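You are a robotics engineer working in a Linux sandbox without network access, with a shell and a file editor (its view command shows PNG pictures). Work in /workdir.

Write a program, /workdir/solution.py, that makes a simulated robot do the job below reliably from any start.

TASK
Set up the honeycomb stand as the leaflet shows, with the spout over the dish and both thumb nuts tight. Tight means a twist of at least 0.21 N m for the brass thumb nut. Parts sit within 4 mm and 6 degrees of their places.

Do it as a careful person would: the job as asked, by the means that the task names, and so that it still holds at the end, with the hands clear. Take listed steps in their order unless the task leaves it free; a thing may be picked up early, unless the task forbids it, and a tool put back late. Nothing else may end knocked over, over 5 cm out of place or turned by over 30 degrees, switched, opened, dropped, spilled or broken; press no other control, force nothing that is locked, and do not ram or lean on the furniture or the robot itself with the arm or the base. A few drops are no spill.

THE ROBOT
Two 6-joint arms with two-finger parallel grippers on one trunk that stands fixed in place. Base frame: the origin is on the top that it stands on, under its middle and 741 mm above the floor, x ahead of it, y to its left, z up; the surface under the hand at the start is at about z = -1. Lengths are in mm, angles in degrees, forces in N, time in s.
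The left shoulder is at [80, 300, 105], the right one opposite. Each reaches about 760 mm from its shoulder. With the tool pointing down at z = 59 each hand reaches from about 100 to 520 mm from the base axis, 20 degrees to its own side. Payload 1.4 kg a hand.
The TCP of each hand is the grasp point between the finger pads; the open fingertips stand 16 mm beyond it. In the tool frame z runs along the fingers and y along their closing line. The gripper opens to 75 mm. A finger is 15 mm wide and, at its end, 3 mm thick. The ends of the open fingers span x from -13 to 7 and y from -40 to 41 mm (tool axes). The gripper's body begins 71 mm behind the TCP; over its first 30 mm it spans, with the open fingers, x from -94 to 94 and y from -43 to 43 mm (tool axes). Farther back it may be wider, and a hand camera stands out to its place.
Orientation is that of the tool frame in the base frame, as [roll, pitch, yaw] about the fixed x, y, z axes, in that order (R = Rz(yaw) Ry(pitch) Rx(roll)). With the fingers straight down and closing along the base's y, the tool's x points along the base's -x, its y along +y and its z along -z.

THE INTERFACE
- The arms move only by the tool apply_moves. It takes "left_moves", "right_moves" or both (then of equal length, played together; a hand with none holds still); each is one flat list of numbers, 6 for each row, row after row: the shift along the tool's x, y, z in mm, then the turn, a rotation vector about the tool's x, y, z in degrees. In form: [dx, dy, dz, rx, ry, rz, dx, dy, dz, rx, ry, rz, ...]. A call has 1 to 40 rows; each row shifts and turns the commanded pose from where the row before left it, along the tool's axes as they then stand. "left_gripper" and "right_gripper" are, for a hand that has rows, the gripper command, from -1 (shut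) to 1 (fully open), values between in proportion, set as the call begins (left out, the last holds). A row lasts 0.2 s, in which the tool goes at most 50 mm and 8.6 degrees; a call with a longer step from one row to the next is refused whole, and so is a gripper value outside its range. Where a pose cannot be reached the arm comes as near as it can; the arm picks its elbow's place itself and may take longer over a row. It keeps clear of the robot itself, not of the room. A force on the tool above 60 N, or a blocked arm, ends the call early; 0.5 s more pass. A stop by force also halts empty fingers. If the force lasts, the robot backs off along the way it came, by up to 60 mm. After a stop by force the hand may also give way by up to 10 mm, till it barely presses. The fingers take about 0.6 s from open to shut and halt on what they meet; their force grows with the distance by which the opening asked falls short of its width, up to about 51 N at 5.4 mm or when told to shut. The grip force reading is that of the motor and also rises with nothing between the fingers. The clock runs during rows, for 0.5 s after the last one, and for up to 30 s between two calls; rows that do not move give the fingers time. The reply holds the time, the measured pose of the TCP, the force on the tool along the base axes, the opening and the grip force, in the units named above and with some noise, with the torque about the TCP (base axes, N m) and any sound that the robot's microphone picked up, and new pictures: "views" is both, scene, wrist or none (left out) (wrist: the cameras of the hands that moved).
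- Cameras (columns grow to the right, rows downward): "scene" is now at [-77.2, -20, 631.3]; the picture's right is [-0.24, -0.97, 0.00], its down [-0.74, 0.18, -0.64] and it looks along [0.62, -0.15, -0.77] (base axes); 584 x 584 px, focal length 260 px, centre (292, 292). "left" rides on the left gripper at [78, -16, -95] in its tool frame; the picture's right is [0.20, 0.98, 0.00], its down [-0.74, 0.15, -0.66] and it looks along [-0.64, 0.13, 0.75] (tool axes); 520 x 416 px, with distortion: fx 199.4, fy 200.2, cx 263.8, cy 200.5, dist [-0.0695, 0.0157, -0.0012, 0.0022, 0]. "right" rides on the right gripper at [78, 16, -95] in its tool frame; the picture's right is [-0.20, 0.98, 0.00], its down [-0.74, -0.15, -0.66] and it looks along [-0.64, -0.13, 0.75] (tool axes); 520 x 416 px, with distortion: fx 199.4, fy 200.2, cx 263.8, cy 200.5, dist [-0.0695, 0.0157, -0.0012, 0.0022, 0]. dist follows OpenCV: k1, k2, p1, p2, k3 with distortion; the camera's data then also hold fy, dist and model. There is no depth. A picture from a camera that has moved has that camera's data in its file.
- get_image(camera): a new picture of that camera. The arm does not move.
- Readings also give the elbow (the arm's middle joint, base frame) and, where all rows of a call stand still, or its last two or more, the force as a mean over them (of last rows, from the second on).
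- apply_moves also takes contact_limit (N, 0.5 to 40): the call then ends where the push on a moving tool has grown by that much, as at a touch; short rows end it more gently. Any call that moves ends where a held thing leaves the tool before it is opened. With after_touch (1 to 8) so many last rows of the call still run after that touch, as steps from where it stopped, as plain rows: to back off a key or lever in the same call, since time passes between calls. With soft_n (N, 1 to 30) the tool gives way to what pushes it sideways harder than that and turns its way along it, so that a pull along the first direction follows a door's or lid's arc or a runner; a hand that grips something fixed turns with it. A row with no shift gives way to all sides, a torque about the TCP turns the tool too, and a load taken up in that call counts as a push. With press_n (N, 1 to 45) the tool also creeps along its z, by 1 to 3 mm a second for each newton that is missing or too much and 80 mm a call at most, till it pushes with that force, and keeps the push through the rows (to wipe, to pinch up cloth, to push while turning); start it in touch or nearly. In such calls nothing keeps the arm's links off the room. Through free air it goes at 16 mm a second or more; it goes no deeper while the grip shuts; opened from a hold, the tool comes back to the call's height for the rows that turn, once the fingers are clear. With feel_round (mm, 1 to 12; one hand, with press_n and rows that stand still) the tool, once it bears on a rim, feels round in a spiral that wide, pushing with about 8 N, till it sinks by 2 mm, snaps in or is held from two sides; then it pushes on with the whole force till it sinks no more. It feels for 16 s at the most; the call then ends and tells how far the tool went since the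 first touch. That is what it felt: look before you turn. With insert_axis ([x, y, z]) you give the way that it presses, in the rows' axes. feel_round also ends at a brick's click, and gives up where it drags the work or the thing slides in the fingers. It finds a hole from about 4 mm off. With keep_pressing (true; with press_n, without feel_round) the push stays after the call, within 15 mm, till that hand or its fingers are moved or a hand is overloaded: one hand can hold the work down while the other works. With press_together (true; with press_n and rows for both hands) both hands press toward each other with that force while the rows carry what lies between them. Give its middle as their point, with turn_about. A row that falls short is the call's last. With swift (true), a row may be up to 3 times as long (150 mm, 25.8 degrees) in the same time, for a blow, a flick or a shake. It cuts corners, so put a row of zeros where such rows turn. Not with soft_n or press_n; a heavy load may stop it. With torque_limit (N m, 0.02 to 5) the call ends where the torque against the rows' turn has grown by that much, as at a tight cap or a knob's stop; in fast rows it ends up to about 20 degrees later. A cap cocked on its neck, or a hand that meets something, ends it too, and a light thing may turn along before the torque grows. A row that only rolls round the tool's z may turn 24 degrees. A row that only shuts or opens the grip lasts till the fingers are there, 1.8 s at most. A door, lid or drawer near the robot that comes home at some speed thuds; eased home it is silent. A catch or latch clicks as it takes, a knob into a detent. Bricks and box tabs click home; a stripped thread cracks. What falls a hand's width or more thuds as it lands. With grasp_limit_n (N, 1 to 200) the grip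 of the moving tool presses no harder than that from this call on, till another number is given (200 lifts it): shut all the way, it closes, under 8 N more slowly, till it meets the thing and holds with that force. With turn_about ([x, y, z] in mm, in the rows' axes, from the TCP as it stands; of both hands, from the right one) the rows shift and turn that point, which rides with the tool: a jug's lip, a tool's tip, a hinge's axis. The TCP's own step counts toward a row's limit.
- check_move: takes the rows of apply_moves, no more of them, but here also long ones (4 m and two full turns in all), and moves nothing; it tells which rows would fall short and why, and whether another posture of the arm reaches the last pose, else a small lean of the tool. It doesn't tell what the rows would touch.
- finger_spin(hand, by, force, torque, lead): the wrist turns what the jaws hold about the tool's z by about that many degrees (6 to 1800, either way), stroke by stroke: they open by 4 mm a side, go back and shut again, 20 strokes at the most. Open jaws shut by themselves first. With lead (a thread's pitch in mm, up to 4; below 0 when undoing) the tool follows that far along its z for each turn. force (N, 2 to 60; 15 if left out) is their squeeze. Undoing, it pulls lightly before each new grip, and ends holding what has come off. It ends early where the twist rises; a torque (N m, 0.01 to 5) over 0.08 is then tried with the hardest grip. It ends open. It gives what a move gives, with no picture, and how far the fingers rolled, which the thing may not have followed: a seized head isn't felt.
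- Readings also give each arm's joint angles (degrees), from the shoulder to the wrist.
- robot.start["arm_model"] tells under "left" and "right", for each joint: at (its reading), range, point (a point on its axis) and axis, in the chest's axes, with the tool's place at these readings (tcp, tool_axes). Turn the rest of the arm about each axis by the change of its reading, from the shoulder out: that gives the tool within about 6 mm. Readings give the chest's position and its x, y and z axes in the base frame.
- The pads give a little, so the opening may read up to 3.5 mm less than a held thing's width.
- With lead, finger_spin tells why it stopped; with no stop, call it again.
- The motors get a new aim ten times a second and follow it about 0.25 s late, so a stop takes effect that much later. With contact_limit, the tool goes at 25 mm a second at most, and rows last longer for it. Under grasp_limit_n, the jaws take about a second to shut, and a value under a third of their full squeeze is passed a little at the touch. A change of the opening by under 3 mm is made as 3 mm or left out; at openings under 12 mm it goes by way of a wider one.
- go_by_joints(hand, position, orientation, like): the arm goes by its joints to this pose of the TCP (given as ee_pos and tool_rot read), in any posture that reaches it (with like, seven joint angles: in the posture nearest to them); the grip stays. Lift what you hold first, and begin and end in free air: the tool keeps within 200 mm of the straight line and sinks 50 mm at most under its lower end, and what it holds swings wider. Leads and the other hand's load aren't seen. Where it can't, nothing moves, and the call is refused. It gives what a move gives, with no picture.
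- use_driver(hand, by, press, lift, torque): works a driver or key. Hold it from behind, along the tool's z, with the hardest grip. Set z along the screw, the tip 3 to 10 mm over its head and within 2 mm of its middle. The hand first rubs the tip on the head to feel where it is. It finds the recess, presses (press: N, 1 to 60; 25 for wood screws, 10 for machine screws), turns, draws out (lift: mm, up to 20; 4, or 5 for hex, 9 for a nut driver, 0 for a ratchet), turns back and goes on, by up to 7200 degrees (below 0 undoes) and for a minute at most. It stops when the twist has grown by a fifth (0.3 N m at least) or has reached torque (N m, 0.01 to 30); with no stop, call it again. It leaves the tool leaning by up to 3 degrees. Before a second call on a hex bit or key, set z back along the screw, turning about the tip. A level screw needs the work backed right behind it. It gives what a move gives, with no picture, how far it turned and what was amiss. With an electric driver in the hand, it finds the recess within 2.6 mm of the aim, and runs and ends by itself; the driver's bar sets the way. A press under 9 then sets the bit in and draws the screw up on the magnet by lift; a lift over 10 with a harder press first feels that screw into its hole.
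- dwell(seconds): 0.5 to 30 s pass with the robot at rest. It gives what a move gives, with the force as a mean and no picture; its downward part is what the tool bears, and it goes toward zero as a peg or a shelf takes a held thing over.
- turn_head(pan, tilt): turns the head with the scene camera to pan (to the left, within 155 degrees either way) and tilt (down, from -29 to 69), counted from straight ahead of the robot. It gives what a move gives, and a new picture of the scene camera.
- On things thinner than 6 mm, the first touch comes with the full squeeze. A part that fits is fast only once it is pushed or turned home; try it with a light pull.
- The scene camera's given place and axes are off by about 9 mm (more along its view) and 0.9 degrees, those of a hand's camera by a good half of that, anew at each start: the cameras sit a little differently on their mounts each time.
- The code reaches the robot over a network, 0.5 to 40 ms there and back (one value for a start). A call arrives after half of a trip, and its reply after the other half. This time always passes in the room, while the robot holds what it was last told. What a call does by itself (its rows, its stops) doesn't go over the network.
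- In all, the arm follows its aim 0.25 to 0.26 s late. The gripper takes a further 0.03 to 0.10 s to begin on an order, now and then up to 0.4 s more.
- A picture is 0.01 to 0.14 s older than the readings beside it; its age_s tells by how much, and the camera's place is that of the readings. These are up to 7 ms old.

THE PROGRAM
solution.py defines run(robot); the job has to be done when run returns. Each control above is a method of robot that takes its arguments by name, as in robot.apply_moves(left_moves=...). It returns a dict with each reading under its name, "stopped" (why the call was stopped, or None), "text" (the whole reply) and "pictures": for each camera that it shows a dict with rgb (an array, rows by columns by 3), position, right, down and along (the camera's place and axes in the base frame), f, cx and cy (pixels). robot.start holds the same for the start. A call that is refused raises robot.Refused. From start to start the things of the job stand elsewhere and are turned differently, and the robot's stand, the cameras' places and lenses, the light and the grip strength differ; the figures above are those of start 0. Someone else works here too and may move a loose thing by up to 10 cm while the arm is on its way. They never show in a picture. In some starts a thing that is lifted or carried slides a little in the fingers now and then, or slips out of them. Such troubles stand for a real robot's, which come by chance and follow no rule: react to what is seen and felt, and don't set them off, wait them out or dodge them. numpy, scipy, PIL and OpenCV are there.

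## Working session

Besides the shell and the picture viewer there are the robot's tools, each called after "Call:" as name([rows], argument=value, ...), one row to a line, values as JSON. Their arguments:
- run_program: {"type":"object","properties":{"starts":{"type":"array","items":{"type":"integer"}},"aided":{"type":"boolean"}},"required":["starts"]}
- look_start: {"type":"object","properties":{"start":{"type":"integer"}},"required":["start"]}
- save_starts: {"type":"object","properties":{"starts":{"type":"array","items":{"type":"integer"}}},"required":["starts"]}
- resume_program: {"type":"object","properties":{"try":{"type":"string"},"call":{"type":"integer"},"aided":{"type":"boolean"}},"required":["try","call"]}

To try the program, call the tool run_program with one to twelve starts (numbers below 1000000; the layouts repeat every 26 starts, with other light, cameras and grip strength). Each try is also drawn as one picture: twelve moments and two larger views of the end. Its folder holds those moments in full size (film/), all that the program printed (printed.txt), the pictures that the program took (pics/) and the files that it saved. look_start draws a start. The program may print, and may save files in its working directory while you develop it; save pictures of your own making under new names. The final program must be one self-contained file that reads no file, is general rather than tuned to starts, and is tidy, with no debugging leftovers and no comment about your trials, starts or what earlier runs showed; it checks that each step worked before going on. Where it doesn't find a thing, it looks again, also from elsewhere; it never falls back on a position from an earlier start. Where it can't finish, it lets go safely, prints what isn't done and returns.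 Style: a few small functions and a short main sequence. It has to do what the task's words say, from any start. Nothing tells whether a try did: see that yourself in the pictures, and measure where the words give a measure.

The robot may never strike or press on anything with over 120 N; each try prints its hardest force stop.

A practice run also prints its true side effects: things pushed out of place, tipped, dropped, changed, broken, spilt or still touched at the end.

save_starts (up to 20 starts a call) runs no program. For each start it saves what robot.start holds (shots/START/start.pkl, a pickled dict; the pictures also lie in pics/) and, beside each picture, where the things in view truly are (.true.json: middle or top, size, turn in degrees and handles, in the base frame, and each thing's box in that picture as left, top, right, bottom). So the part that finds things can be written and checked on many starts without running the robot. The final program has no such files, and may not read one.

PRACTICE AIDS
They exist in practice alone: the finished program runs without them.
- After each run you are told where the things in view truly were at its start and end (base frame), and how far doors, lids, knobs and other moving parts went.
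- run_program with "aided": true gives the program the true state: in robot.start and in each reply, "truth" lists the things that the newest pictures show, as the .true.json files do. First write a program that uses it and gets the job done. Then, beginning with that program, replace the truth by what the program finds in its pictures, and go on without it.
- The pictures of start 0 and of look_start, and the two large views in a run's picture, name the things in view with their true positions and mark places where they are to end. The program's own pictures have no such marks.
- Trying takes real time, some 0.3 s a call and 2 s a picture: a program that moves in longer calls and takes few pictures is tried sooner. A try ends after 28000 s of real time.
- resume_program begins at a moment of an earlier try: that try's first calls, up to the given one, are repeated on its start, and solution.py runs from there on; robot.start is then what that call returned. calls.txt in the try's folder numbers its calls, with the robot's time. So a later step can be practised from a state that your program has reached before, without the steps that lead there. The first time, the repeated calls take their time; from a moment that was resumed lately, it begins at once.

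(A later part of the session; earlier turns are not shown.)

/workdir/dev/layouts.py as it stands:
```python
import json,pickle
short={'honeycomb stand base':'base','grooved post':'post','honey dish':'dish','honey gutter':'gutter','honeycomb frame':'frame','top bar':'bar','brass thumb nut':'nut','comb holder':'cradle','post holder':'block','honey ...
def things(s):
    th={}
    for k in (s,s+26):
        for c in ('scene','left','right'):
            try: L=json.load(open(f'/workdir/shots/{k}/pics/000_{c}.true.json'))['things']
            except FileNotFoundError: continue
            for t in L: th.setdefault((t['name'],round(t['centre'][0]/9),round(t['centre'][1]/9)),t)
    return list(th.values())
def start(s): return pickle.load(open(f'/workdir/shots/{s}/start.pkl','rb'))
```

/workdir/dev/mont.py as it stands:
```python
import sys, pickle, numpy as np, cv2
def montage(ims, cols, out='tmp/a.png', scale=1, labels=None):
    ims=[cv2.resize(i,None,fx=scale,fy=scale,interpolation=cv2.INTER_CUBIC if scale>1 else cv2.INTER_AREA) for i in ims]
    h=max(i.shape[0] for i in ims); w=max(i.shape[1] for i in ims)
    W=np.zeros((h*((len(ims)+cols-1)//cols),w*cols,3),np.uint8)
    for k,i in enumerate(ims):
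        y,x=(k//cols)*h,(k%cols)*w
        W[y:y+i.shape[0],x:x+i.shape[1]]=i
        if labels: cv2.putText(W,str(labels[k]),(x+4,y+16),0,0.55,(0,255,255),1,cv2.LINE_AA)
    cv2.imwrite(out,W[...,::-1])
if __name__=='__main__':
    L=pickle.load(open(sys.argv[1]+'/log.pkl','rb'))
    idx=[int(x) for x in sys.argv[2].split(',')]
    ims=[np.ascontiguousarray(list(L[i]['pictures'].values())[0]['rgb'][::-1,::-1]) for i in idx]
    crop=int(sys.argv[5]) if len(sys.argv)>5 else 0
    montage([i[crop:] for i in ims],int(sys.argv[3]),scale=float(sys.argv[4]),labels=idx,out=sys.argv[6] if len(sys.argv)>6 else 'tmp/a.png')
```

```bash
cd /workdir && cat src/45_room.py src/50_planning.py
```

```text
# ---------------------------------------------------------------- the room

SURVEY = np.array([(0, -10, -15, 80, 0, 0), (-5, 5, -30, 75, -30, -105), (-25, -10, -5, 65, 65, -100),
                   (-45, -5, -15, 75, -25, -105), (-65, -10, -25, 85, 5, -80), (-70, -20, 0, 80, 25, 105),
                   (-30, -15, -10, 85, -10, 10), (65, -15, -15, 75, 0, 105), (70, 15, -30, 75, -70, -105),
                   (65, -5, -15, 80, -35, -90), (25, -10, -5, 85, -40, -90)], float)
PARKED = np.array([40, -20, -18, 80, 0, 0], float)
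MIRROR = {"left": 1, "right": np.array([-1, 1, 1, 1, -1, -1])}


class Room:
    """The robot and what it knows of its surroundings."""

    def __init__(self, robot):
        self.robot, self.head = robot, Unknown(7, 0.6)
        self.arms = [Arm(self, hand) for hand in SIDE]
        self.things = [Thing(PLATE, arm.seat) for arm in self.arms]

    def call(self, control, **arguments):
        reply = getattr(self.robot, control)(**arguments)
        for arm in self.arms:
            arm.note(reply)
        return reply

    def all(self, shape):
        return [thing for thing in self.things if thing.shape is shape]

    def placed(self, without=None):
        return [(thing.pose(), thing.shape) for thing in self.things if thing is not without and thing.on not in self.arms]

    def look(self, *arms):
        reply = self.call("apply_moves", views="wrist", **{arm.hand + "_moves": [0] * 6 for arm in arms})
        return [View(reply["pictures"][arm.hand], self.arms, arm) for arm in arms]

    def glance(self, pan, tilt):
        reply = self.call("turn_head", pan=pan, tilt=tilt)
        return [View(reply["pictures"]["scene"], self.arms, mount=self.head)]

    def refit(self, views, *things, rounds=(1, 0.3, 0)):
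        return fit(views, things, self.things, slacks(views), rounds=rounds)

    def look_round(self):
        """Lifts both hands straight up, leaning them no more than needed, and pictures the table from all sides."""
        views = [View(self.robot.start["pictures"]["scene"], self.arms, mount=self.head)]
        for arm in self.arms:
            F = frames(arm.hand, arm.aim)
            leaning = F[6] @ turned(F[1, :3, 1] @ F[6, :3, :3], -np.arange(60))
            q = angles(arm.hand, shifted(Z, np.linspace(0, 330 - F[6, 2, 3], 16))[:, None] @ leaning)
            arm.send(q[np.arange(16), (leeway(q) > 0).argmax(1)])
            arm.send(ramp(arm.aim, SURVEY[-1] * MIRROR[arm.hand]))
        views += self.glance(0, 58)
        for arm in self.arms:
            for q in SURVEY * MIRROR[arm.hand]:
                arm.slack = Unknown(*SLACK)
                arm.send(ramp(arm.aim, q))
                views += self.look(arm)
            views += self.glance(25 * SIDE[arm.hand], 50)
        return views

    def survey(self, views):
        """Calibrates arms and cameras, and finds everything on the table."""
        pairs = landmarks(views)
        free = [u for arm in self.arms for u in (arm.foot, arm.offsets, arm.mount)] + [self.head] + slacks(views)
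        for tolerance in (20, 12, 8, 5, 3, 2, 1.4, 1, 1, 0.8):
            advance(free, np.linalg.solve(*landmark_terms(pairs, free, tolerance)))
        for group in ([(LEAFLET, 5), (BASE, 3), (FRAME, 3)], [(BLOCK, 4), (POST, 12)], [(POST, 12)],
                      [(BAR, 3), (GUTTER, 8), (DISH, 4), (NUT, 4), (NUT, 6)]):
            overhead = overheads(views, self.things)
            for shape, count in group:
                rests = shape.rests if shape is BLOCK else [shifted(Z, 6 * (shape is FRAME))]
                thing, quality = search(shape, rests, views, overhead, self.things, count)
                self.things.append(thing)
                if shape is FRAME:
                    self.things.append(Thing(CRADLE, shifted(Z, -6) @ thing.pose()))
            if len(group) > 2:
                fit(views, [lying(thing, 5, 3 if thing.shape is POST else 1) for thing in self.things[3:]], self.things, free,
                    lambda unknowns: landmark_terms(pairs, unknowns, 0.8), (0.16, 0.16, 0, 0))
        for arm in self.arms:
            arm.goal = arm.stance.joints()
# ---------------------------------------------------------------- planning

LEVERS = np.array([8, 8, 7, 4.5, 3.5, 2.5])  # about how many mm the hand moves per degree of each joint
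BACK, LIFT = 45, 35


def gaps(centres, radii, placed, spheres):
    """How far spheres are from the table, placed shapes and other spheres, up to 50."""
    points, gap = centres.reshape(-1, 3), np.minimum(centres[..., 2], radii + 50).ravel()
    groups = np.array_split(spheres, len(spheres) // 16 + 1)
    middles = [apply(T, shape.centre) for T, shape in placed] + [group[:, :3].mean(0) for group in groups]
    apart = cdist(middles, points)
    for (T, shape), far in zip(placed, apart):
        near = np.flatnonzero(far - shape.radius < gap)
        if len(near):
            gap[near] = np.minimum(gap[near], box_gaps(points[near], T @ shape.solids, shape.halves))
    for group, middle, far in zip(groups, middles[len(placed):], apart[len(placed):]):
        near = np.flatnonzero(far - (norm(group[:, :3] - middle) + group[:, 3]).max() < gap)
        gap[near] = np.minimum(gap[near], (cdist(group[:, :3], points[near]) - group[:, 3:]).min(0))
    return gap.reshape(centres.shape[:-1]) - radii


def arm_gaps(centres, radii, placed, spheres):
    """Like gaps, for an arm's spheres, which must also keep off its own upper links."""
    gap = gaps(centres, radii, placed, np.vstack([POLE, *spheres]))
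    for k in range(-9, 0):
        gap[:, :-16] = np.minimum(gap[:, :-16], norm(centres[:, :-16] - centres[:, k, None]) - radii[:-16] - radii[k] - 10)
    return gap[:, :-1]


def route(arm, goal, opening):
    """Joint angles between which the arm can go straight to the goal, clear of everything."""
    placed, others, ends = arm.room.placed(), [arm.other.body()], np.array([arm.goal, goal])

    def clearance(q):
        return arm_gaps(*arm.spheres(q, opening, arm.load), placed, others)

    def farthest(a, b):
        """How far the way from a to b is free. Near its two ends, the route may be as tight as they are."""
        steps = np.linspace(a, b, int(norm((b - a) * LEVERS) / 12) + 2)[1:]
        for q in np.array_split(steps, len(steps) // 12 + 1):
            needed = (tight + 0.1 * cdist(q * LEVERS, ends * LEVERS)[..., None]).min(1)
            free = (clearance(q) > np.minimum(needed, margin)).all(1) & (arm.leeway(q) > min(1, *arm.leeway(ends)) - 0.1)
            if not free.all():
                return np.vstack([a, q])[free.argmin()]
            a = q[-1]
        return b

    def grow(tree, target):
        way = tree[norm(([way[-1] for way in tree] - target) * LEVERS).argmin()]
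        tree.append(way + [farthest(way[-1], target)])
        return tree[-1][-1]

    def shorten(way):
        nodes, short = [q for a, b in zip(way, way[1:]) for q in np.linspace(a, b, 4)[1:]], way[:1]
        while nodes:
            k = next((k for k in reversed(range(len(nodes))) if farthest(short[-1], nodes[k]) is nodes[k]), 0)
            nodes, short = nodes[k + 1:], short + [nodes[k]]
        return short

    tight, trees, margin = np.minimum(clearance(ends), 0.8 * clearance(ends)) - 1, ([[ends[0]]], [[goal]]), 30
    for attempt in range(700):
        spread = RNG.uniform(5, 70) * RNG.normal((0, -0.4, -0.3, 0, 0, 0), 4 / LEVERS)
        target = ends[0] + np.clip(RNG.uniform(-0.4, 1.4), 0, 1) * (goal - ends[0]) + spread
        node = grow(trees[attempt % 2], np.clip(target, *(RANGE.T + arm.offsets.value + [[2], [-2]])) if attempt else goal)
        if grow(trees[1 - attempt % 2], node) is node:
            return shorten(shorten(trees[1][-1] + trees[0][-1][-2::-1])[::-1])
        margin *= 0.9988
    raise Trouble("no free path")


@functools.cache
def grasps(shape):
    """Tool poses in a part's frame that leave the hand clear of it, their widths, and what speaks against them."""
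    found = []
    for (centre, across, width), flip, shallow in itertools.product(shape.pinches, BOTH, (0, 1)):
        turn = Rotation.align_vectors([flip * np.array(across)], [Y])[0].as_rotvec(degrees=True)
        G = pose(centre, turn) @ turned(Y, np.arange(0, 360, 10)) @ shifted(Z, -10 * shallow)
        for hand in SIDE:
            centres, radii = hand_spheres(hand, width + 10)
            gap = box_gaps(apply(G, centres).reshape(-1, 3), shape.solids, shape.halves).reshape(len(G), len(radii)) - radii
            G = G[(gap > np.where(centres[:, 2] < -65, 8, 0)).all(1)]
        found += [(T, width, 0.6 * shallow) for T in G]
    return [np.array(column) for column in zip(*found)]


class Station:
    """A pose in which a part is taken or let go, the poses it is held in beside that, and the cost of using it."""

    def __init__(self, kind, T, lift, cost=0, swing=0):
        self.kind, self.T, self.cost = kind, T, cost
        self.held = shifted(Z, np.linspace(0, lift, int(lift / 30) + 1 + (lift > 0))) @ T
        if swing:
            self.held = np.vstack([T @ turned(Z, [swing, swing / 2]), self.held])


def waystations(room, thing):
    """Free spots on the table for a new grip, and poses in the air for a hand-over."""
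    shape, placed = thing.shape, room.placed(thing)
    spots = RNG.dirichlet(np.full(len(placed), 0.15), 1200) @ np.array([T[:3, 3] * (1, 1, 0) for T, _ in placed])
    lying = pose(spots, np.outer(RNG.uniform(0, 360, len(spots)), Z)) @ shape.rests[0]
    around = apply(lying, shape.points[::3]) * (1, 1, 0) + 60 * Z
    raised = [(shifted(Z, 54) @ T, other) for T, other in placed]
    lying = lying[gaps(around, np.zeros(around.shape[1]), raised, POLE).min(1) > 35][:150]
    turns = np.vstack([Rotation.random(170, RNG).as_rotvec(degrees=True), np.outer(RNG.uniform(0, 360, 80), Z)])
    aloft = pose(RNG.uniform((220, -130, 150), (480, 130, 430), (250, 3)), turns) @ pose(-shape.centre)
    return ([Station("table", T, LIFT, 3 + shape.centre[2] / 12) for T in lying]
            + [Station("air", T, 0, 3 + 200 / shape.radius) for T in aloft])


class Plan:
    """Finds the cheapest chain of grasps that takes a part to one of its goals."""

    def __init__(self, room, thing, goals, between):
        self.room, self.thing, self.goals, self.between = room, thing, goals, between
        self.G, self.widths, self.flaws = grasps(thing.shape)
        if thing.on in room.arms:
            self.G = np.vstack([self.G, [inv(thing.local())]])
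            self.widths, self.flaws = np.r_[self.widths, thing.on.opening], np.r_[self.flaws, 0]
        self.costs, self.checked = {}, set()
        marks = apply(self.G, [(0, 0, 0), (-40, 0, -60), (-44, 0, -130), (80, 0, -105)])
        sizes = (20, 58, 50, 40)
        self.clash = np.any([cdist(marks[:, i], marks[:, j]) < sizes[i] + sizes[j] for i in range(4) for j in range(4)], 0)

    def rough(self, station):
        """Cost of each arm and grasp at a station, judged by reach and balance alone."""
        if station not in self.costs:
            tools, shape = station.T @ self.G, self.thing.shape
            spare = np.array([arm.leeway(arm.solve(tools)) for arm in self.room.arms])
            low = apply(tools, [(0, 0, 17), (-95, 0, -50), (106, 0, -92)])[..., 2].min(1)
            torque = shape.weight * norm((tools[:, :3, 3] - apply(station.T, shape.centre))[:, :2])
            self.costs[station] = np.where((spare > 1) & (low > -4), 3 * np.exp(-spare / 5) + (torque / 70) ** 2 + self.flaws, np.inf)
        return self.costs[station]

    def postures(self, station, a, g):
        """Joint angles and spheres of an arm while it uses grasps at a station."""
        arm, G = self.room.arms[a], self.G[g][:, None]
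        tools = np.concatenate([station.held @ G, station.T @ G @ shifted(Z, [-BACK / 3, -BACK * 2 / 3])], 1)
        opening = np.minimum(self.widths[g] + (12 if station.kind == "goal" else 24), 75)
        q = arm.solve(tools)
        centres, radii = arm.spheres(q.reshape(-1, 6), opening.repeat(q.shape[1]))
        return q, centres, radii, 1.5 + 0.07 * np.maximum(norm(centres - tools[..., :3, 3].reshape(-1, 1, 3)) - 20, 0)

    def check(self, station, a, g, partner=()):
        """Adds what the way in and out and the surroundings cost."""
        g = [k for k in g if (station, a, k, *partner) not in self.checked]
        if g:
            self.checked.update((station, a, k, *partner) for k in g)
            q, centres, radii, wanted = self.postures(station, a, g)
            others = []
            if partner:
                _, theirs, sizes, _ = self.postures(station, 1 - a, list(partner))
                others = [np.c_[theirs[0], sizes + 8]]
            gap = arm_gaps(centres, radii, self.room.placed(self.thing), others)
            clear = ((gap + 1) / wanted[:, :-1]).reshape(len(g), -1).min(1)
            spare = self.room.arms[a].leeway(q).min(1)
            self.costs[station][a, g] += np.where((spare > 0) & (clear > 0), 5 * np.exp(-np.abs(spare) / 2) + 8 * np.exp(-2.5 * np.abs(clear)), np.inf)
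        return bool(g)

    def exact(self, station):
        for a, costs in enumerate(self.rough(station)):
            self.check(station, a, np.flatnonzero(costs < np.inf))
        return self.costs[station]

    def extend(self, value, chains):
        """Allows one more change of grip. Gives, for each arm and grasp, the cost still to come and its chain."""
        better, longer = value.copy(), dict(chains)
        for station in self.between:
            costs = self.rough(station)
            onward = costs + value + station.cost
            for a in (0, 1):
                b = 1 - a if station.kind == "air" else onward.min(1).argmin()
                old, new = np.flatnonzero(costs[a] + onward[b].min() < better[a]), np.flatnonzero(onward[b] < np.inf)
                if len(old):
                    totals = np.where(self.clash[old][:, new] & (station.kind == "air"), np.inf, costs[a, old, None] + onward[b, new])
                    for g, total, h in zip(old, totals.min(1), new[totals.argmin(1)]):
                        if total < better[a, g]:
                            better[a, g], longer[a, g] = total, [(station, b, h)] + chains[b, h]
        return better, longer

    def chain(self):
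        """The stations in turn, each with the arm and the grasp that hold the part from there on."""
        start = Station("start", self.thing.pose(), LIFT)
        if self.thing.on in self.room.arms:
            first = np.full((2, len(self.G)), np.inf)
            first[self.room.arms.index(self.thing.on), -1] = 0
        else:
            first = self.exact(start)
        last = np.array([self.exact(goal) + goal.cost for goal in self.goals])
        direct = {(a, g): [(self.goals[k], a, g)] for (a, g), k in np.ndenumerate(last.argmin(0))}
        for _ in range(150):
            value, chains = last.min(0), direct
            for changes in (1, 2, 3):
                if (first + value).min() > first.min() + last.min() + 4 * changes:
                    value, chains = self.extend(value, chains)
            a, g = np.unravel_index((first + value).argmin(), value.shape)
            self.total = (first + value)[a, g]
            if np.isinf(self.total):
                break
            chain = [(start, a, g)] + chains[a, g]
            before = sum(self.costs[s][a, g] + self.costs[s][b, h] for (_, a, g), (s, b, h) in zip(chain, chain[1:-1]))
            for (_, a, g), (station, b, h) in zip(chain, chain[1:-1]):
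                self.check(station, a, [g], (h,) * (station.kind == "air"))
                self.check(station, b, [h], (g,) * (station.kind == "air"))
                before -= self.costs[station][a, g] + self.costs[station][b, h]
            if before > -1.5:
                return [(station, self.room.arms[a], self.G[g], self.widths[g]) for station, a, g in chain]
        raise Trouble("no way to grasp it and bring it there")
```

```bash
cd /workdir && cat src/60_actions.py dev/harness.py tmp/e1.py tmp/e3.py dev/mk.sh dev/o.sh
```

```text
# ---------------------------------------------------------------- handling

def travel(arm, goal, opening=None):
    """Moves the arm through free air."""
    if np.abs(goal - arm.goal).max() > 0.01:
        way, arm.trim, arm.slack = route(arm, goal, opening or arm.opening), np.zeros(6), Unknown(*2.5 * SLACK)
        arm.play(np.vstack([ramp(a, b, 28 if arm.load else 40) for a, b in zip(way, way[1:])]), opening)


def park(arm):
    travel(arm, PARKED * MIRROR[arm.hand])


def watch(arm, points, views=(), avoid=()):
    """Takes a picture of the points from close by, and from another side than the given views."""
    room, count, target = arm.room, 12000, points.mean(0)
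    away, far = unit(RNG.normal((0, 0, 0.6), (1, 1, 0.6), (count, 3))), RNG.uniform(110, 520, count) + 0.6 * norm(points - target).max()
    ahead = unit(RNG.uniform(-0.4, 0.4, (count, 3)) - away)
    right = unit(np.cross(ahead, RNG.normal(size=(count, 3))))
    C = pose(target + far[:, None] * away)
    C[:, :3, :3] = np.stack([right, np.cross(ahead, right), ahead], -1)
    q = arm.solve(C @ inv(MOUNT[arm.hand]))
    merit = (arm.leeway(q) > 4) * np.clip(0.4 + 2 * away[:, 2], 0, 1) / (far + 0.04 * norm((q - arm.goal) * LEVERS))
    for view in views:
        merit *= 0.15 + norm(np.cross(away, unit(view.chain()[0][:3, 3] - target)))
    best = np.argsort(-merit)[:np.count_nonzero(merit)]
    others = [arm.other.body(), *avoid]
    best = best[arm_gaps(*arm.spheres(q[best], arm.opening), room.placed(), others).min(1) > 28][:50]
    solids, spheres = [(t.pose(), t.shape) for t in room.things], np.c_[arm.other.spheres(arm.other.goal, arm.other.opening)]
    for k in best:
        sight = points - C[k, :3, 3]
        reach = free_length(C[k, :3, 3], unit(sight), solids, np.vstack([spheres, np.c_[arm.spheres(q[k], arm.opening)]]))
        merit[k] *= np.mean((reach > norm(sight) - 1) & (unit(sight) @ ahead[k] > 0.7))
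    if not len(best):
        return []
    travel(arm, q[best[merit[best].argmax()]])
    return room.look(arm)


def close_in(arm, T):
    """Brings the open fingers from in front of a grasp onto it."""
    for back in (22, 8, 0):
        arm.anchor()
        arm.glide(T @ shifted(Z, -back))


def grip(arm, width, force=200):
    arm.send([arm.aim], 0, grasp_limit_n=force)
    arm.send([arm.aim])
    if not max(width - 5, 0.05) < arm.opening < width + 4:
        raise Trouble("the fingers did not get hold of it")


def relax(arm):
    """Takes the strain out of the arm where it stands."""
    arm.send(np.linspace(arm.aim, arm.read, 3)[1:])
    arm.goal, arm.trim = arm.stance.joints(), np.zeros(6)


def let_go(arm, thing, T, on=None):
    """Opens the fingers and draws them back. The thing then rests at T, or at T on another thing."""
    relax(arm)
    arm.send([arm.aim], arm.opening + 14)
    thing.put(T, on)
    arm.glide(arm.pose() @ shifted(Z, -BACK * 2 / 3))


def in_hand(thing):
    return thing.doubt(4, 0.7, 4, 1, 4, 1.5)


def take(arm, thing, G, width):
    """Takes a thing from the table or from the other hand."""
    room, giver = arm.room, thing.on in arm.room.arms and thing.on
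    travel(arm, arm.solve(thing.pose() @ G @ shifted(Z, -BACK)), min(width + 24, 75))
    print("take", room.refit(room.look(*room.arms) if giver else room.look(arm), in_hand(thing) if giver else lying(thing, 3, 3)))
    close_in(arm, thing.pose() @ G)
    grip(arm, width)
    if giver:
        let_go(giver, thing, inv(G), arm)
    else:
        thing.put(inv(G), arm)
        arm.glide(shifted(Z, LIFT) @ arm.pose(), 6)
    print("held", arm.opening, room.refit(room.look(arm), in_hand(thing)), thing.error.value, (arm.pose() - arm.frames(arm.goal)[6])[:3, 3])


def put_down(arm, thing, T):
    room = arm.room
    travel(arm, arm.solve(shifted(Z, LIFT) @ T @ inv(thing.local())))
    room.refit(room.look(arm), in_hand(thing))
    for height in (15, 5, -4):
        arm.anchor()
        arm.glide(shifted(Z, height) @ T @ inv(thing.local()), 4)
    let_go(arm, thing, T)
    print("put", room.refit(room.look(arm), lying(thing, 4, 4)), thing.error.value)


def bring(room, thing, goals):
    """Gets the thing into a hand that can take it to one of the goals, and gives that goal."""
    between = waystations(room, thing)
    for _ in range(8):
        (_, arm, G, width), (station, taker, H, breadth), *_ = Plan(room, thing, goals, between).chain()
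        park(arm.other)
        if thing.on is not arm:
            take(arm, thing, G, width)
        elif station.kind == "table":
            put_down(arm, thing, station.T)
        elif station.kind == "air":
            travel(arm, arm.solve(station.T @ G))
            take(taker, thing, H, breadth)
        else:
            return station
    raise Trouble("it does not come to lie right in the fingers")


class Place:
    """Where a part belongs on the base, how far it slides down to get there, and the spots that have to mate."""

    def __init__(self, shape, T, depth, marks, drops=(0,)):
        self.shape, self.T, self.depth, self.marks, self.drops = shape, T, depth, apply(T, marks), drops
        self.ways = turned(Z, np.arange(0, 360, shape.period or 15))
        if shape is BAR:
            self.ways = np.vstack([self.ways, self.ways @ pose(2 * shape.centre, 180 * X)])

    def goals(self, base):
        return [Station("goal", base.pose() @ self.T @ shifted(Z, drop) @ way, self.depth + 12 - drop, drop / 3, -30 * (self.shape is NUT))
                for way in self.ways for drop in self.drops]


def around(r, z, *spots):
    return [(x + r * c, y + r * s, z) for x, y in spots for c, s in circle(1)]


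PLACES = [Place(DISH, pose((0, -42, 27)), 7, around(32, 8, (0, 0))),
          *[Place(POST, pose((110 * s, 29, 9), (90 + 90 * s) * Z), 19, around(26, 22, (0, 0))) for s in BOTH],
          Place(GUTTER, pose((0, 8, 75)), 138, around(8, 128, (104, 21), (-104, 21)), (0, 10, 20, 35, 50)),
          Place(FRAME, pose((0, 29, 97)), 116, around(8, 106, (104, 0), (-104, 0)), (0, 10, 20, 35, 50)),
          Place(BAR, pose((0, 29, 199)), 19, around(5, 18, (114, 0), (-114, 0)), (0, 5, 12)),
          *[Place(NUT, pose((114 * s, 29, 215)), 3, around(5, 3, (0, 0))) for s in BOTH]]


def fit_in(thing, place, goal):
    arm, room = thing.on, thing.on.room
    base = room.all(BASE)[0]
    home = inv(base.pose()) @ goal.T
    drop = (apply(home, thing.shape.centre) - apply(place.T, thing.shape.centre))[2]
    home = shifted(Z, -drop) @ home

    def tool(*offset):
        return base.pose() @ pose(offset) @ home @ inv(thing.local())

    def miss():
        return apply(inv(base.pose()) @ thing.pose() @ inv(home), place.marks - place.depth * Z) - (place.marks - place.depth * Z)

    def state():
        return twist(inv(base.pose() @ home) @ thing.pose()), truth(thing.shape.name[-4:])

    travel(arm, arm.solve(tool(0, 0, place.depth + 12)))
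    views = room.look(arm)
    way = arm.solve(shifted(Z, np.linspace(0, place.depth, 5)) @ tool(0, 0, 0))
    avoid = [np.c_[arm.spheres(q, 75, thing)] for q in way]
    for _ in range(2):
        views += watch(arm.other, apply(base.pose(), place.marks), views[1:], avoid)
    for attempt in range(6):
        print("hover", room.refit(views, in_hand(thing), lying(base, 3, 1)), thing.error.value, *state())
        jitter = RNG.normal(size=2) * 0.5 * attempt ** 0.5
        for _ in range(6):
            arm.anchor()
            arm.glide(tool(*jitter, place.depth + 4), 3)
            if norm((miss() - (*jitter, place.depth + 4)) * (1, 1, 0.25)).max() < 0.9:
                break
        print("settled", _, *state())
        for height in np.linspace(place.depth, drop - 7, int(place.depth / 22) + 2)[1:]:
            arm.glide(tool(*jitter, height), 4)
            print("down", round(height), *state())
            if miss()[:, 2].mean() > max(height + 9, drop + 3):
                break
        else:
            break
        arm.glide(tool(*jitter, place.depth + 8), 5)
        views = room.look(*room.arms)
    else:
        raise Trouble("it does not go in")
    if thing.shape is not NUT:
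        let_go(arm, thing, home, base)
        print("final", room.refit(room.look(*room.arms), thing.doubt(1, 1, 4, 1, 1, 1), lying(base, 3, 1)), *state())
        thing.put(home, base)
# dev only: logging, checkpoints
import os,sys,pickle,types,time,traceback,builtins
np.set_printoptions(precision=2,suppress=True,linewidth=220)
_T0=time.time(); _m=types.ModuleType('sol'); sys.modules['sol']=_m
for _n,_c in list(globals().items()):
    if isinstance(_c,type) and _n in ('Room','Arm','Stance','Thing','Unknown','View','Shape','Station','Place'): _c.__module__='sol'; setattr(_m,_n,_c)
def _shape(n): return [s for s in globals().values() if isinstance(s,Shape) and s.name==n][0]
_shape.__module__='sol'; _m._shape=_shape
Shape.__reduce__=lambda s:(_shape,(s.name,))
Room.__getstate__=lambda s:{k:v for k,v in s.__dict__.items() if k!='robot'}
def _vget(s):
    if not hasattr(s,'png'): s.png=cv2.imencode('.png',s.rgb,[cv2.IMWRITE_PNG_COMPRESSION,1])[1]
    return {k:v for k,v in s.__dict__.items() if k not in('image','rgb')}
def _vset(s,d):
    s.__dict__.update(d); s.rgb=cv2.imdecode(s.png,1); s.image=cv2.GaussianBlur(np.float32(s.rgb)@OPPONENT.T,(0,0),0.6)
View.__getstate__,View.__setstate__=_vget,_vset
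class Spy:
    def __init__(s,robot,n=0): s.r,s.n,s.start,s.Refused,s.last,s.truth=robot,n,robot.start,robot.Refused,robot.start,[]; globals()['SPY']=s
    def __getattr__(s,name):
        def f(**kw):
            r=getattr(s.r,name)(**kw); s.n+=1; s.last=r
            if 'truth' in r: s.truth=r['truth']
            with open('replies.pkl','ab') as o: pickle.dump((s.n,name,kw,{k:v for k,v in r.items() if k!='pictures'}),o)
            if r['stopped']: log('STOP',r['stopped'][:200])
            for l in r['text'].split('\n'):
                if not l.startswith(('time_s','left_','right_','chest','head pan','left joints allow','right joints allow')): log('TEXT',l[:220])
            return r
        return f
def log(*a):
    with open('out.txt','a') as o: builtins.print(f"[{SPY.n} {SPY.last.get('time_s',0):.0f}s {time.time()-_T0:.0f}r]",*a,file=o)
def save(room,tag='',**extra):
    pickle.dump(dict(room=room,**extra),open(f'ck_{SPY.n}.pkl','wb')); log('checkpoint',tag)
def restore(robot,run,n):
    d=pickle.load(open(f'/workdir/runs/{run}/ck_{n}.pkl','rb')); d['room'].robot=Spy(robot,n); return d
def spy_fits():
    old=Room.refit
    def refit(s,views,*things,**kw):
        k=0
        while os.path.exists(f'fit_{SPY.n}_{k}.pkl'): k+=1
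        with open(f'fit_{SPY.n}_{k}.pkl','wb') as o:
            r=old(s,views,*things,**kw); pickle.dump((s,views,things,SPY.truth,r),o)
        return r
    Room.refit=refit
def truth(*names):
    b=[t for t in SPY.truth if 'stand base' in t['name']]
    B=inv(pose(b[0]['centre'][:2]+[b[0]['foot_top_z'][0]],b[0]['yaw']*Z)) if b else np.eye(4)
    return [(t['name'][-6:],apply(B,t['centre']).round(1).tolist(),round(t['foot_top_z'][0]+B[2,3]),(t['yaw']-(b[0]['yaw'] if b else 0)+180)%360-180,t['tilt']) for t in SPY.truth if any(t['name'].endswith(n) for n in names)]
def run(robot):
    global print; print=log
    robot=Spy(robot); spy_fits(); room=Room(robot)
    try:
        views=room.look_round(); pickle.dump((room,views),open('survey.pkl','wb')); room.survey(views); save(room,'survey')
        base=room.all(BASE)[0]
        for place in PLACES[:-1]:
            thing=[t for t in room.all(place.shape) if not t.on][0]
            g=bring(room,thing,place.goals(base)); log('grasp',thing.on.hand,twist(inv(thing.local()))); save(room,'brought',g=g,thing=thing)
            if place.shape is NUT: break
            fit_in(thing,place,g); save(room,place.shape.name)
    except Exception: log(traceback.format_exc())
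def strokes(room,at,nut):
    th=np.arange(720,0,-5.); out=[]
    for arm in room.arms:
        for lean in range(-40,76,5):
            T=pose(at)@turned(Z,th)@turned(Y,180-lean)@shifted(Z,-9); q=arm.solve(T); c,r=arm.spheres(q,40)
            wanted=0.04*np.maximum(norm(c-at)-20,0)
            ok=(arm.leeway(q)>2)&((arm_gaps(c,r,room.placed(nut),[])-wanted[:,:-1]).min(1)>0)
            run=max(np.split(np.arange(len(ok)),np.flatnonzero(~ok)),key=len)[1:]
            if len(run): out.append((len(run)*5-5,arm.hand,lean,th[run]))
    return sorted(out,key=lambda o:-o[0])
def torque(arm,at):
    F=arm.frames(arm.stance.joints()); J=joint_screws(F)
    W=np.linalg.solve(np.degrees(J).T,STIFFNESS*(arm.aim-arm.read)); return W[:3],(W[3:]-np.cross(at,W[:3]))/1000
def run(robot):
    global print; print=log
    d=restore(robot,'013_start5',218); room,g,nut=d['room'],d['g'],d['thing']; spy_fits(); arm=nut.on; base=room.all(BASE)[0]
    RNG.normal(size=5)
    try:
        rest=[t for t in room.things if t.on is base]; stud=lambda: apply(base.pose(),(114,29,218))
        R0=g.T[:3,:3]
        def want(h,a=0): T=pose(stud()+h*Z,a*Z); T[:3,:3]=T[:3,:3]@R0; return T@inv(nut.local())
        def st(): r=SPY.last; return nut.pose()[:3,3]-stud(),[t[1:] for t in truth('nut','bar') if t[2]>100],r[arm.hand+'_force'],r[arm.hand+'_wrist_torque'],arm.opening
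        def refit(views): room.refit(views,in_hand(nut) if nut.on is arm else nut.doubt(2,2,3,3,3,.1),lying(base,3,1),*[t.doubt(.3,.1) for t in rest]); log('fit',*st())
        travel(arm,arm.solve(want(12))); views=room.look(arm)
        for _ in range(2): views+=watch(arm.other,stud()+np.array(around(5,0,(0,0))),views[1:],[np.c_[arm.spheres(arm.solve(want(0,-30)),40)]])
        refit(views)
        push=lambda f: arm.strain(arm.goal,np.array(f,float),nut.local()[:3,3])
        for off in ((0,3.5,0),(0,2.5,0),(0,-1.7,0),(0,0,0)):
            O=pose(off)
            for h in (5,3,2,2,1): arm.anchor(); arm.glide(O@want(h),3)
            log('OFF',off,*st())
            arm.glide(O@want(-2),2,push=push((0,0,-1))); log('touch',*st())
            arm.play([arm.goal]*2,push=push((0,0,-4))); log('press',*st())
            arm.glide(O@want(-2,-30),2,push=push((0,0,-4))); log('turn',*st()); refit(room.look(*room.arms))
            if any(off):
                arm.glide(O@want(8,-30),2); log('pull',*st()); arm.glide(O@want(8,10),2); log('back',*st())
        let_go(arm,nut,inv(base.pose())@nut.pose(),base); park(arm.other)
        S=strokes(room,stud()+8*Z,nut)
        _,hand,lean,th=S[0]; th=np.linspace(th[0],th[-1],17)
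        tool=lambda a,h: pose(stud()+h*Z)@turned(Z,a)@turned(Y,180-lean)@shifted(Z,-9)
        travel(arm,arm.solve(tool(th[0],8)@shifted(Z,-18)),42); refit(room.look(arm)); z=9; arm.glide(tool(th[0],z),4)
        for k in range(18):
            z=max(9-k*.35,4)
            arm.send([arm.aim],0,grasp_limit_n=15)
            try: arm.play(arm.solve(tool(th,z-2)),torque_limit=0.2)
            except Trouble: log('stopped',k,*st()[1:]); break
            arm.send([arm.aim],42); arm.play(arm.solve(tool(th[::-1],z)))
        for force,total in ((15,18),(200,30)):
            arm.send([arm.aim],42); a=np.abs(arm.solve(tool(th,z))-arm.stance.joints()).sum(1).argmin(); arm.play(arm.solve(tool(np.linspace(th[a],th[5],12),z))); arm.anchor(); arm.glide(tool(th[5],z))
            arm.send([arm.aim],0,grasp_limit_n=force); y0=arm.pose()
            for a in np.arange(0,total+1,1.5):
                arm.play(arm.solve(tool(np.array([th[5]-a]*2),z-2))); log(force,a,twist(arm.pose()@inv(y0))[5].round(1),*st()[1:],[t['yaw'] for t in SPY.truth if 'base' in t['name']])
        relax(arm); arm.send([arm.aim],42)
    except Exception: log(traceback.format_exc())
#!/bin/bash
# dev/mk.sh exp.py : src + harness + experiment -> solution.py
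cd /workdir; python3 - "$@" <<'P'
import glob,sys
files=sorted(glob.glob('src/[0-9]*.py'))+(['dev/harness.py']+sys.argv[1:] if sys.argv[1:] else [])
open('solution.py','w').write('\n\n'.join(open(f).read().strip()+'\n' for f in files))
P
python3 -m py_compile solution.py && wc -l solution.py
#!/bin/bash
sed -E 's/array\(//g; s/\]\)/]/g; s/ +/ /g; s/\[ /[/g; s/np.float64//g' /workdir/runs/$1/out.txt | grep -v '^ [^F]' | grep -v '^$'
```

```bash
cd /workdir && cat dev/lib.py; ls runs; cat tmp/plan.py; ls runs/013_start5 | head -80
```

```text
import os; os.environ['OMP_NUM_THREADS']='1'; os.environ['OPENBLAS_NUM_THREADS']='1'
import glob,sys,pickle,time,types
sys.path.insert(0,'/workdir/dev')
for _f in sorted(glob.glob('/workdir/src/[0-9]*.py')): exec(compile(open(_f).read(),_f,'exec'))
from mont import montage
import layouts
np.set_printoptions(precision=2,suppress=True,linewidth=200)
NAMES={'honeycomb stand base':BASE,'grooved post':POST,'honey dish':DISH,'honey gutter':GUTTER,'honeycomb frame':FRAME,'top bar':BAR,'brass thumb nut':NUT,'comb holder':CRADLE,'post holder':BLOCK,'honeycomb stand leaflet':LEAFLET}
def true_things(L):
    out={}
    for t in L:
        if t['name'] in NAMES:
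            sh=NAMES[t['name']]; T=pose(t['centre'][:2]+[6*(sh is FRAME)],Z*t['yaw'])@sh.rests[int(t['tilt']==90)]
            if not any(o.shape is sh and norm((o.pose()-T)[:3,3])<5 for o in out): out[Thing(sh,T)]=1
    return list(out)
def load_survey(run):
    run='/workdir/runs/'+run
    if os.path.exists(run+'/survey.pkl'):
        room,views=pickle.load(open(run+'/survey.pkl','rb')); s=int(run.split('start')[1])%26
        for v in views: del v.png
        return room,views,true_things([t for n,r in replies(run[14:]).items() if n<56 for t in r[2].get('truth',[])]+layouts.things(s))
    L=pickle.load(open(run+'/log.pkl','rb')); room=Room(types.SimpleNamespace(start=L[0])); views=[]
    for r in L:
        for a in room.arms: a.note(r)
        for c,p in r['pictures'].items():
            if r is not L[0] or c=='scene': views.append(View(p,room.arms,{a.hand:a for a in room.arms}.get(c),room.head))
    return room,views,true_things([t for r in L for t in r['truth']])
def yaw(T): return np.degrees(np.arctan2(T[1,0],T[0,0]))
def compare(things,truth):
    m=[min([o for o in truth if o.shape is t.shape] or [t],key=lambda o:norm(o.middle()-t.middle())) for t in things]
    cen=lambda L:np.array([t.middle()[:2]@(1,1j) for t in L]); a,b=cen(things),cen(m); ok=(abs(a-b)<25)&[t.shape not in(LEAFLET,PLATE) for t in things]
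    r=((b[ok]-b[ok].mean())*np.conj(a[ok]-a[ok].mean())).sum(); sc=abs(r)/(abs(a[ok]-a[ok].mean())**2).sum(); r/=abs(r); e=(a-a[ok].mean())*r*sc+b[ok].mean()-b
    return sc,[(t,abs(d),(yaw(t.pose())+np.angle(r,1)-yaw(o.pose())+t.shape.period/2)%max(t.shape.period,1e-9)-t.shape.period/2) for t,o,d in zip(things,m,e)]
def draw(view,things,scale=2,scenery=()):
    im=cv2.resize(view.rgb,None,fx=scale,fy=scale,interpolation=cv2.INTER_CUBIC); C=view.chain()[0]; B=view.blockers({*things,*scenery})
    for t in things:
        for u in outline(view,C,t.chain(view)[0],t.shape,B)[1]: cv2.circle(im,tuple(np.rint(((u+.5)*scale-.5)*16).astype(int).tolist()),14,(255,0,255) if isinstance(t.on,Arm) else (0,255,0),-1,cv2.LINE_AA,4)
    return im
def crop(view,things,at,size=110,scale=4,scenery=()):
    u,ok=view.project(apply(inv(view.chain()[0]),np.array([at],float))); im=draw(view,things,scale,scenery)
    return cv2.getRectSubPix(im,(size*scale,size*scale),tuple(np.clip(u[0],0,600)*scale))
exec(open('/workdir/dev/harness.py').read())
def load_fit(run,n): return pickle.load(open(f'/workdir/runs/{run}/fit_{n if "_" in str(n) else str(n)+"_0"}.pkl','rb'))
def replies(run):
    f=open(f'/workdir/runs/{run}/replies.pkl','rb'); out={}
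    try:
        while 1: r=pickle.load(f); out[r[0]]=r[1:]
    except EOFError: return out
def show(run,ns,out='tmp/v.png',scale=1.3,cols=3,all_things=False,zoom=None):
    ims=[]
    for n in ns:
        room,views,things,tr,res=load_fit(run,n)
        for v in views:
            if zoom: im=crop(v,list(things),zoom[0](room,things),zoom[1],zoom[2],room.things)
            else: im=draw(v,room.things if all_things else list(things),scale,room.things)
            cv2.putText(im,f'{n} {v.arm.hand if v.arm else "scene"}',(4,16),0,.6,(255,255,0),2); ims.append(im)
    sheet(ims,out,cols)
def sheet(ims,out='tmp/v.png',cols=3):
    h,w=max(i.shape[0] for i in ims),max(i.shape[1] for i in ims); cols=min(cols,len(ims)); M=np.zeros((h*-(-len(ims)//cols),w*cols,3),np.uint8)
    for k,i in enumerate(ims): M[k//cols*h:k//cols*h+i.shape[0],k%cols*w:k%cols*w+i.shape[1]]=i
    cv2.imwrite(out,M[...,::-1])
002_start0
004_start9
005_start14
005_start7
005_start9
006_start9
008_start0
008_start2
008_start27
008_start29
008_start31
008_start4
009_start11
009_start12
009_start13
009_start19
009_start22
009_start24
009_start33
009_start36
009_start43
009_start57
009_start6
009_start8
010_start0
010_start3
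010_start7
010_start9
011_start0
012_start0
013_start14
013_start2
013_start21
013_start5
013_start7
013_start8
014_start5
015_start5
016_start5
exec(open('dev/lib.py').read())
def lean(T): return np.degrees(np.arccos(-T[2,2]))*(1 if T[2,0]<0 else -1)
STEPS=[(DISH,[(0,-42,28,0)],6,(0,)),(POST,[(-110,29,8,0),(110,29,8,180)],20,(0,)),(POST,[(-110,29,8,0),(110,29,8,180)],20,(0,)),(GUTTER,[(0,8,74,0)],138,(0,10,20,35,50)),(FRAME,[(0,29,96,0)],116,(0,10,20,35,50)),(BAR,[(0,29,198,0)],19,(0,5,12)),(NUT,[(-114,29,214,0)],3,(0,)),(NUT,[(114,29,214,0)],3,(0,))]
for s in map(int,sys.argv[1:]):
    room=Room(types.SimpleNamespace(start=layouts.start(s))); room.things+=true_things(layouts.things(s)); base=room.all(BASE)[0]; out=[]; used=[]
    for sh,places,depth,drops in STEPS:
        c=[t for t in room.all(sh) if t.on is None]; places=[p for p in places if p not in used]
        if not c:
            t=Thing(sh,np.eye(4)); t.put(pose(places[0][:3],places[0][3]*Z),base); room.things.append(t); continue
        t=c[0]; t0=time.time()
        sym=turned(Z,np.arange(0,360,sh.period or 15))
        if sh is BAR: sym=np.vstack([sym,sym@pose((0,0,12),180*X)])
        goals=[]
        for p in places:
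            for S in sym:
                for d in drops: g=Station('goal',shifted(Z,d)@base.pose()@pose(p[:3],p[3]*Z)@S,depth+12-d,d/3,-30*(sh is NUT)); g.p,g.d=p,d; goals.append(g)
        P=Plan(room,t,goals,waystations(room,t))
        try:
            ch=P.chain(); g=ch[-1][0]; p=g.p
            out.append(f"{sh.name[-4:]} "+''.join(({'air':'^','table':'_','start':''}[st.kind])+a.hand[0].upper() for st,a,G,w in ch[:-1])+f" c{P.total:.0f} l{lean(g.T@ch[-1][2]):.0f}"+(f" x{ch[-1][2][0,3]:.0f}" if sh in(FRAME,BAR) else '')+(f" DROP{g.d}" if g.d else '')+f" {time.time()-t0:.0f}s")
        except Trouble: p=places[0]; out.append(f"{sh.name[-4:]} FAIL {time.time()-t0:.0f}s")
        used.append(p); t.put(pose(p[:3],p[3]*Z),base)
    print(s,' | '.join(out),flush=True)
calls.txt
ck_103.pkl
ck_112.pkl
ck_123.pkl
ck_134.pkl
ck_153.pkl
ck_163.pkl
ck_184.pkl
ck_194.pkl
ck_207.pkl
ck_218.pkl
ck_55.pkl
ck_65.pkl
ck_80.pkl
ck_90.pkl
film
film.png
fit_103_0.pkl
fit_105_0.pkl
fit_112_0.pkl
fit_114_0.pkl
fit_123_0.pkl
fit_127_0.pkl
fit_134_0.pkl
fit_140_0.pkl
fit_153_0.pkl
fit_156_0.pkl
fit_163_0.pkl
fit_169_0.pkl
fit_184_0.pkl
fit_187_0.pkl
fit_194_0.pkl
fit_201_0.pkl
fit_207_0.pkl
fit_211_0.pkl
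fit_218_0.pkl
fit_58_0.pkl
fit_65_0.pkl
fit_72_0.pkl
fit_80_0.pkl
fit_83_0.pkl
fit_90_0.pkl
fit_92_0.pkl
out.txt
pics
printed.txt
replies.pkl
solution.py
survey.pkl
```

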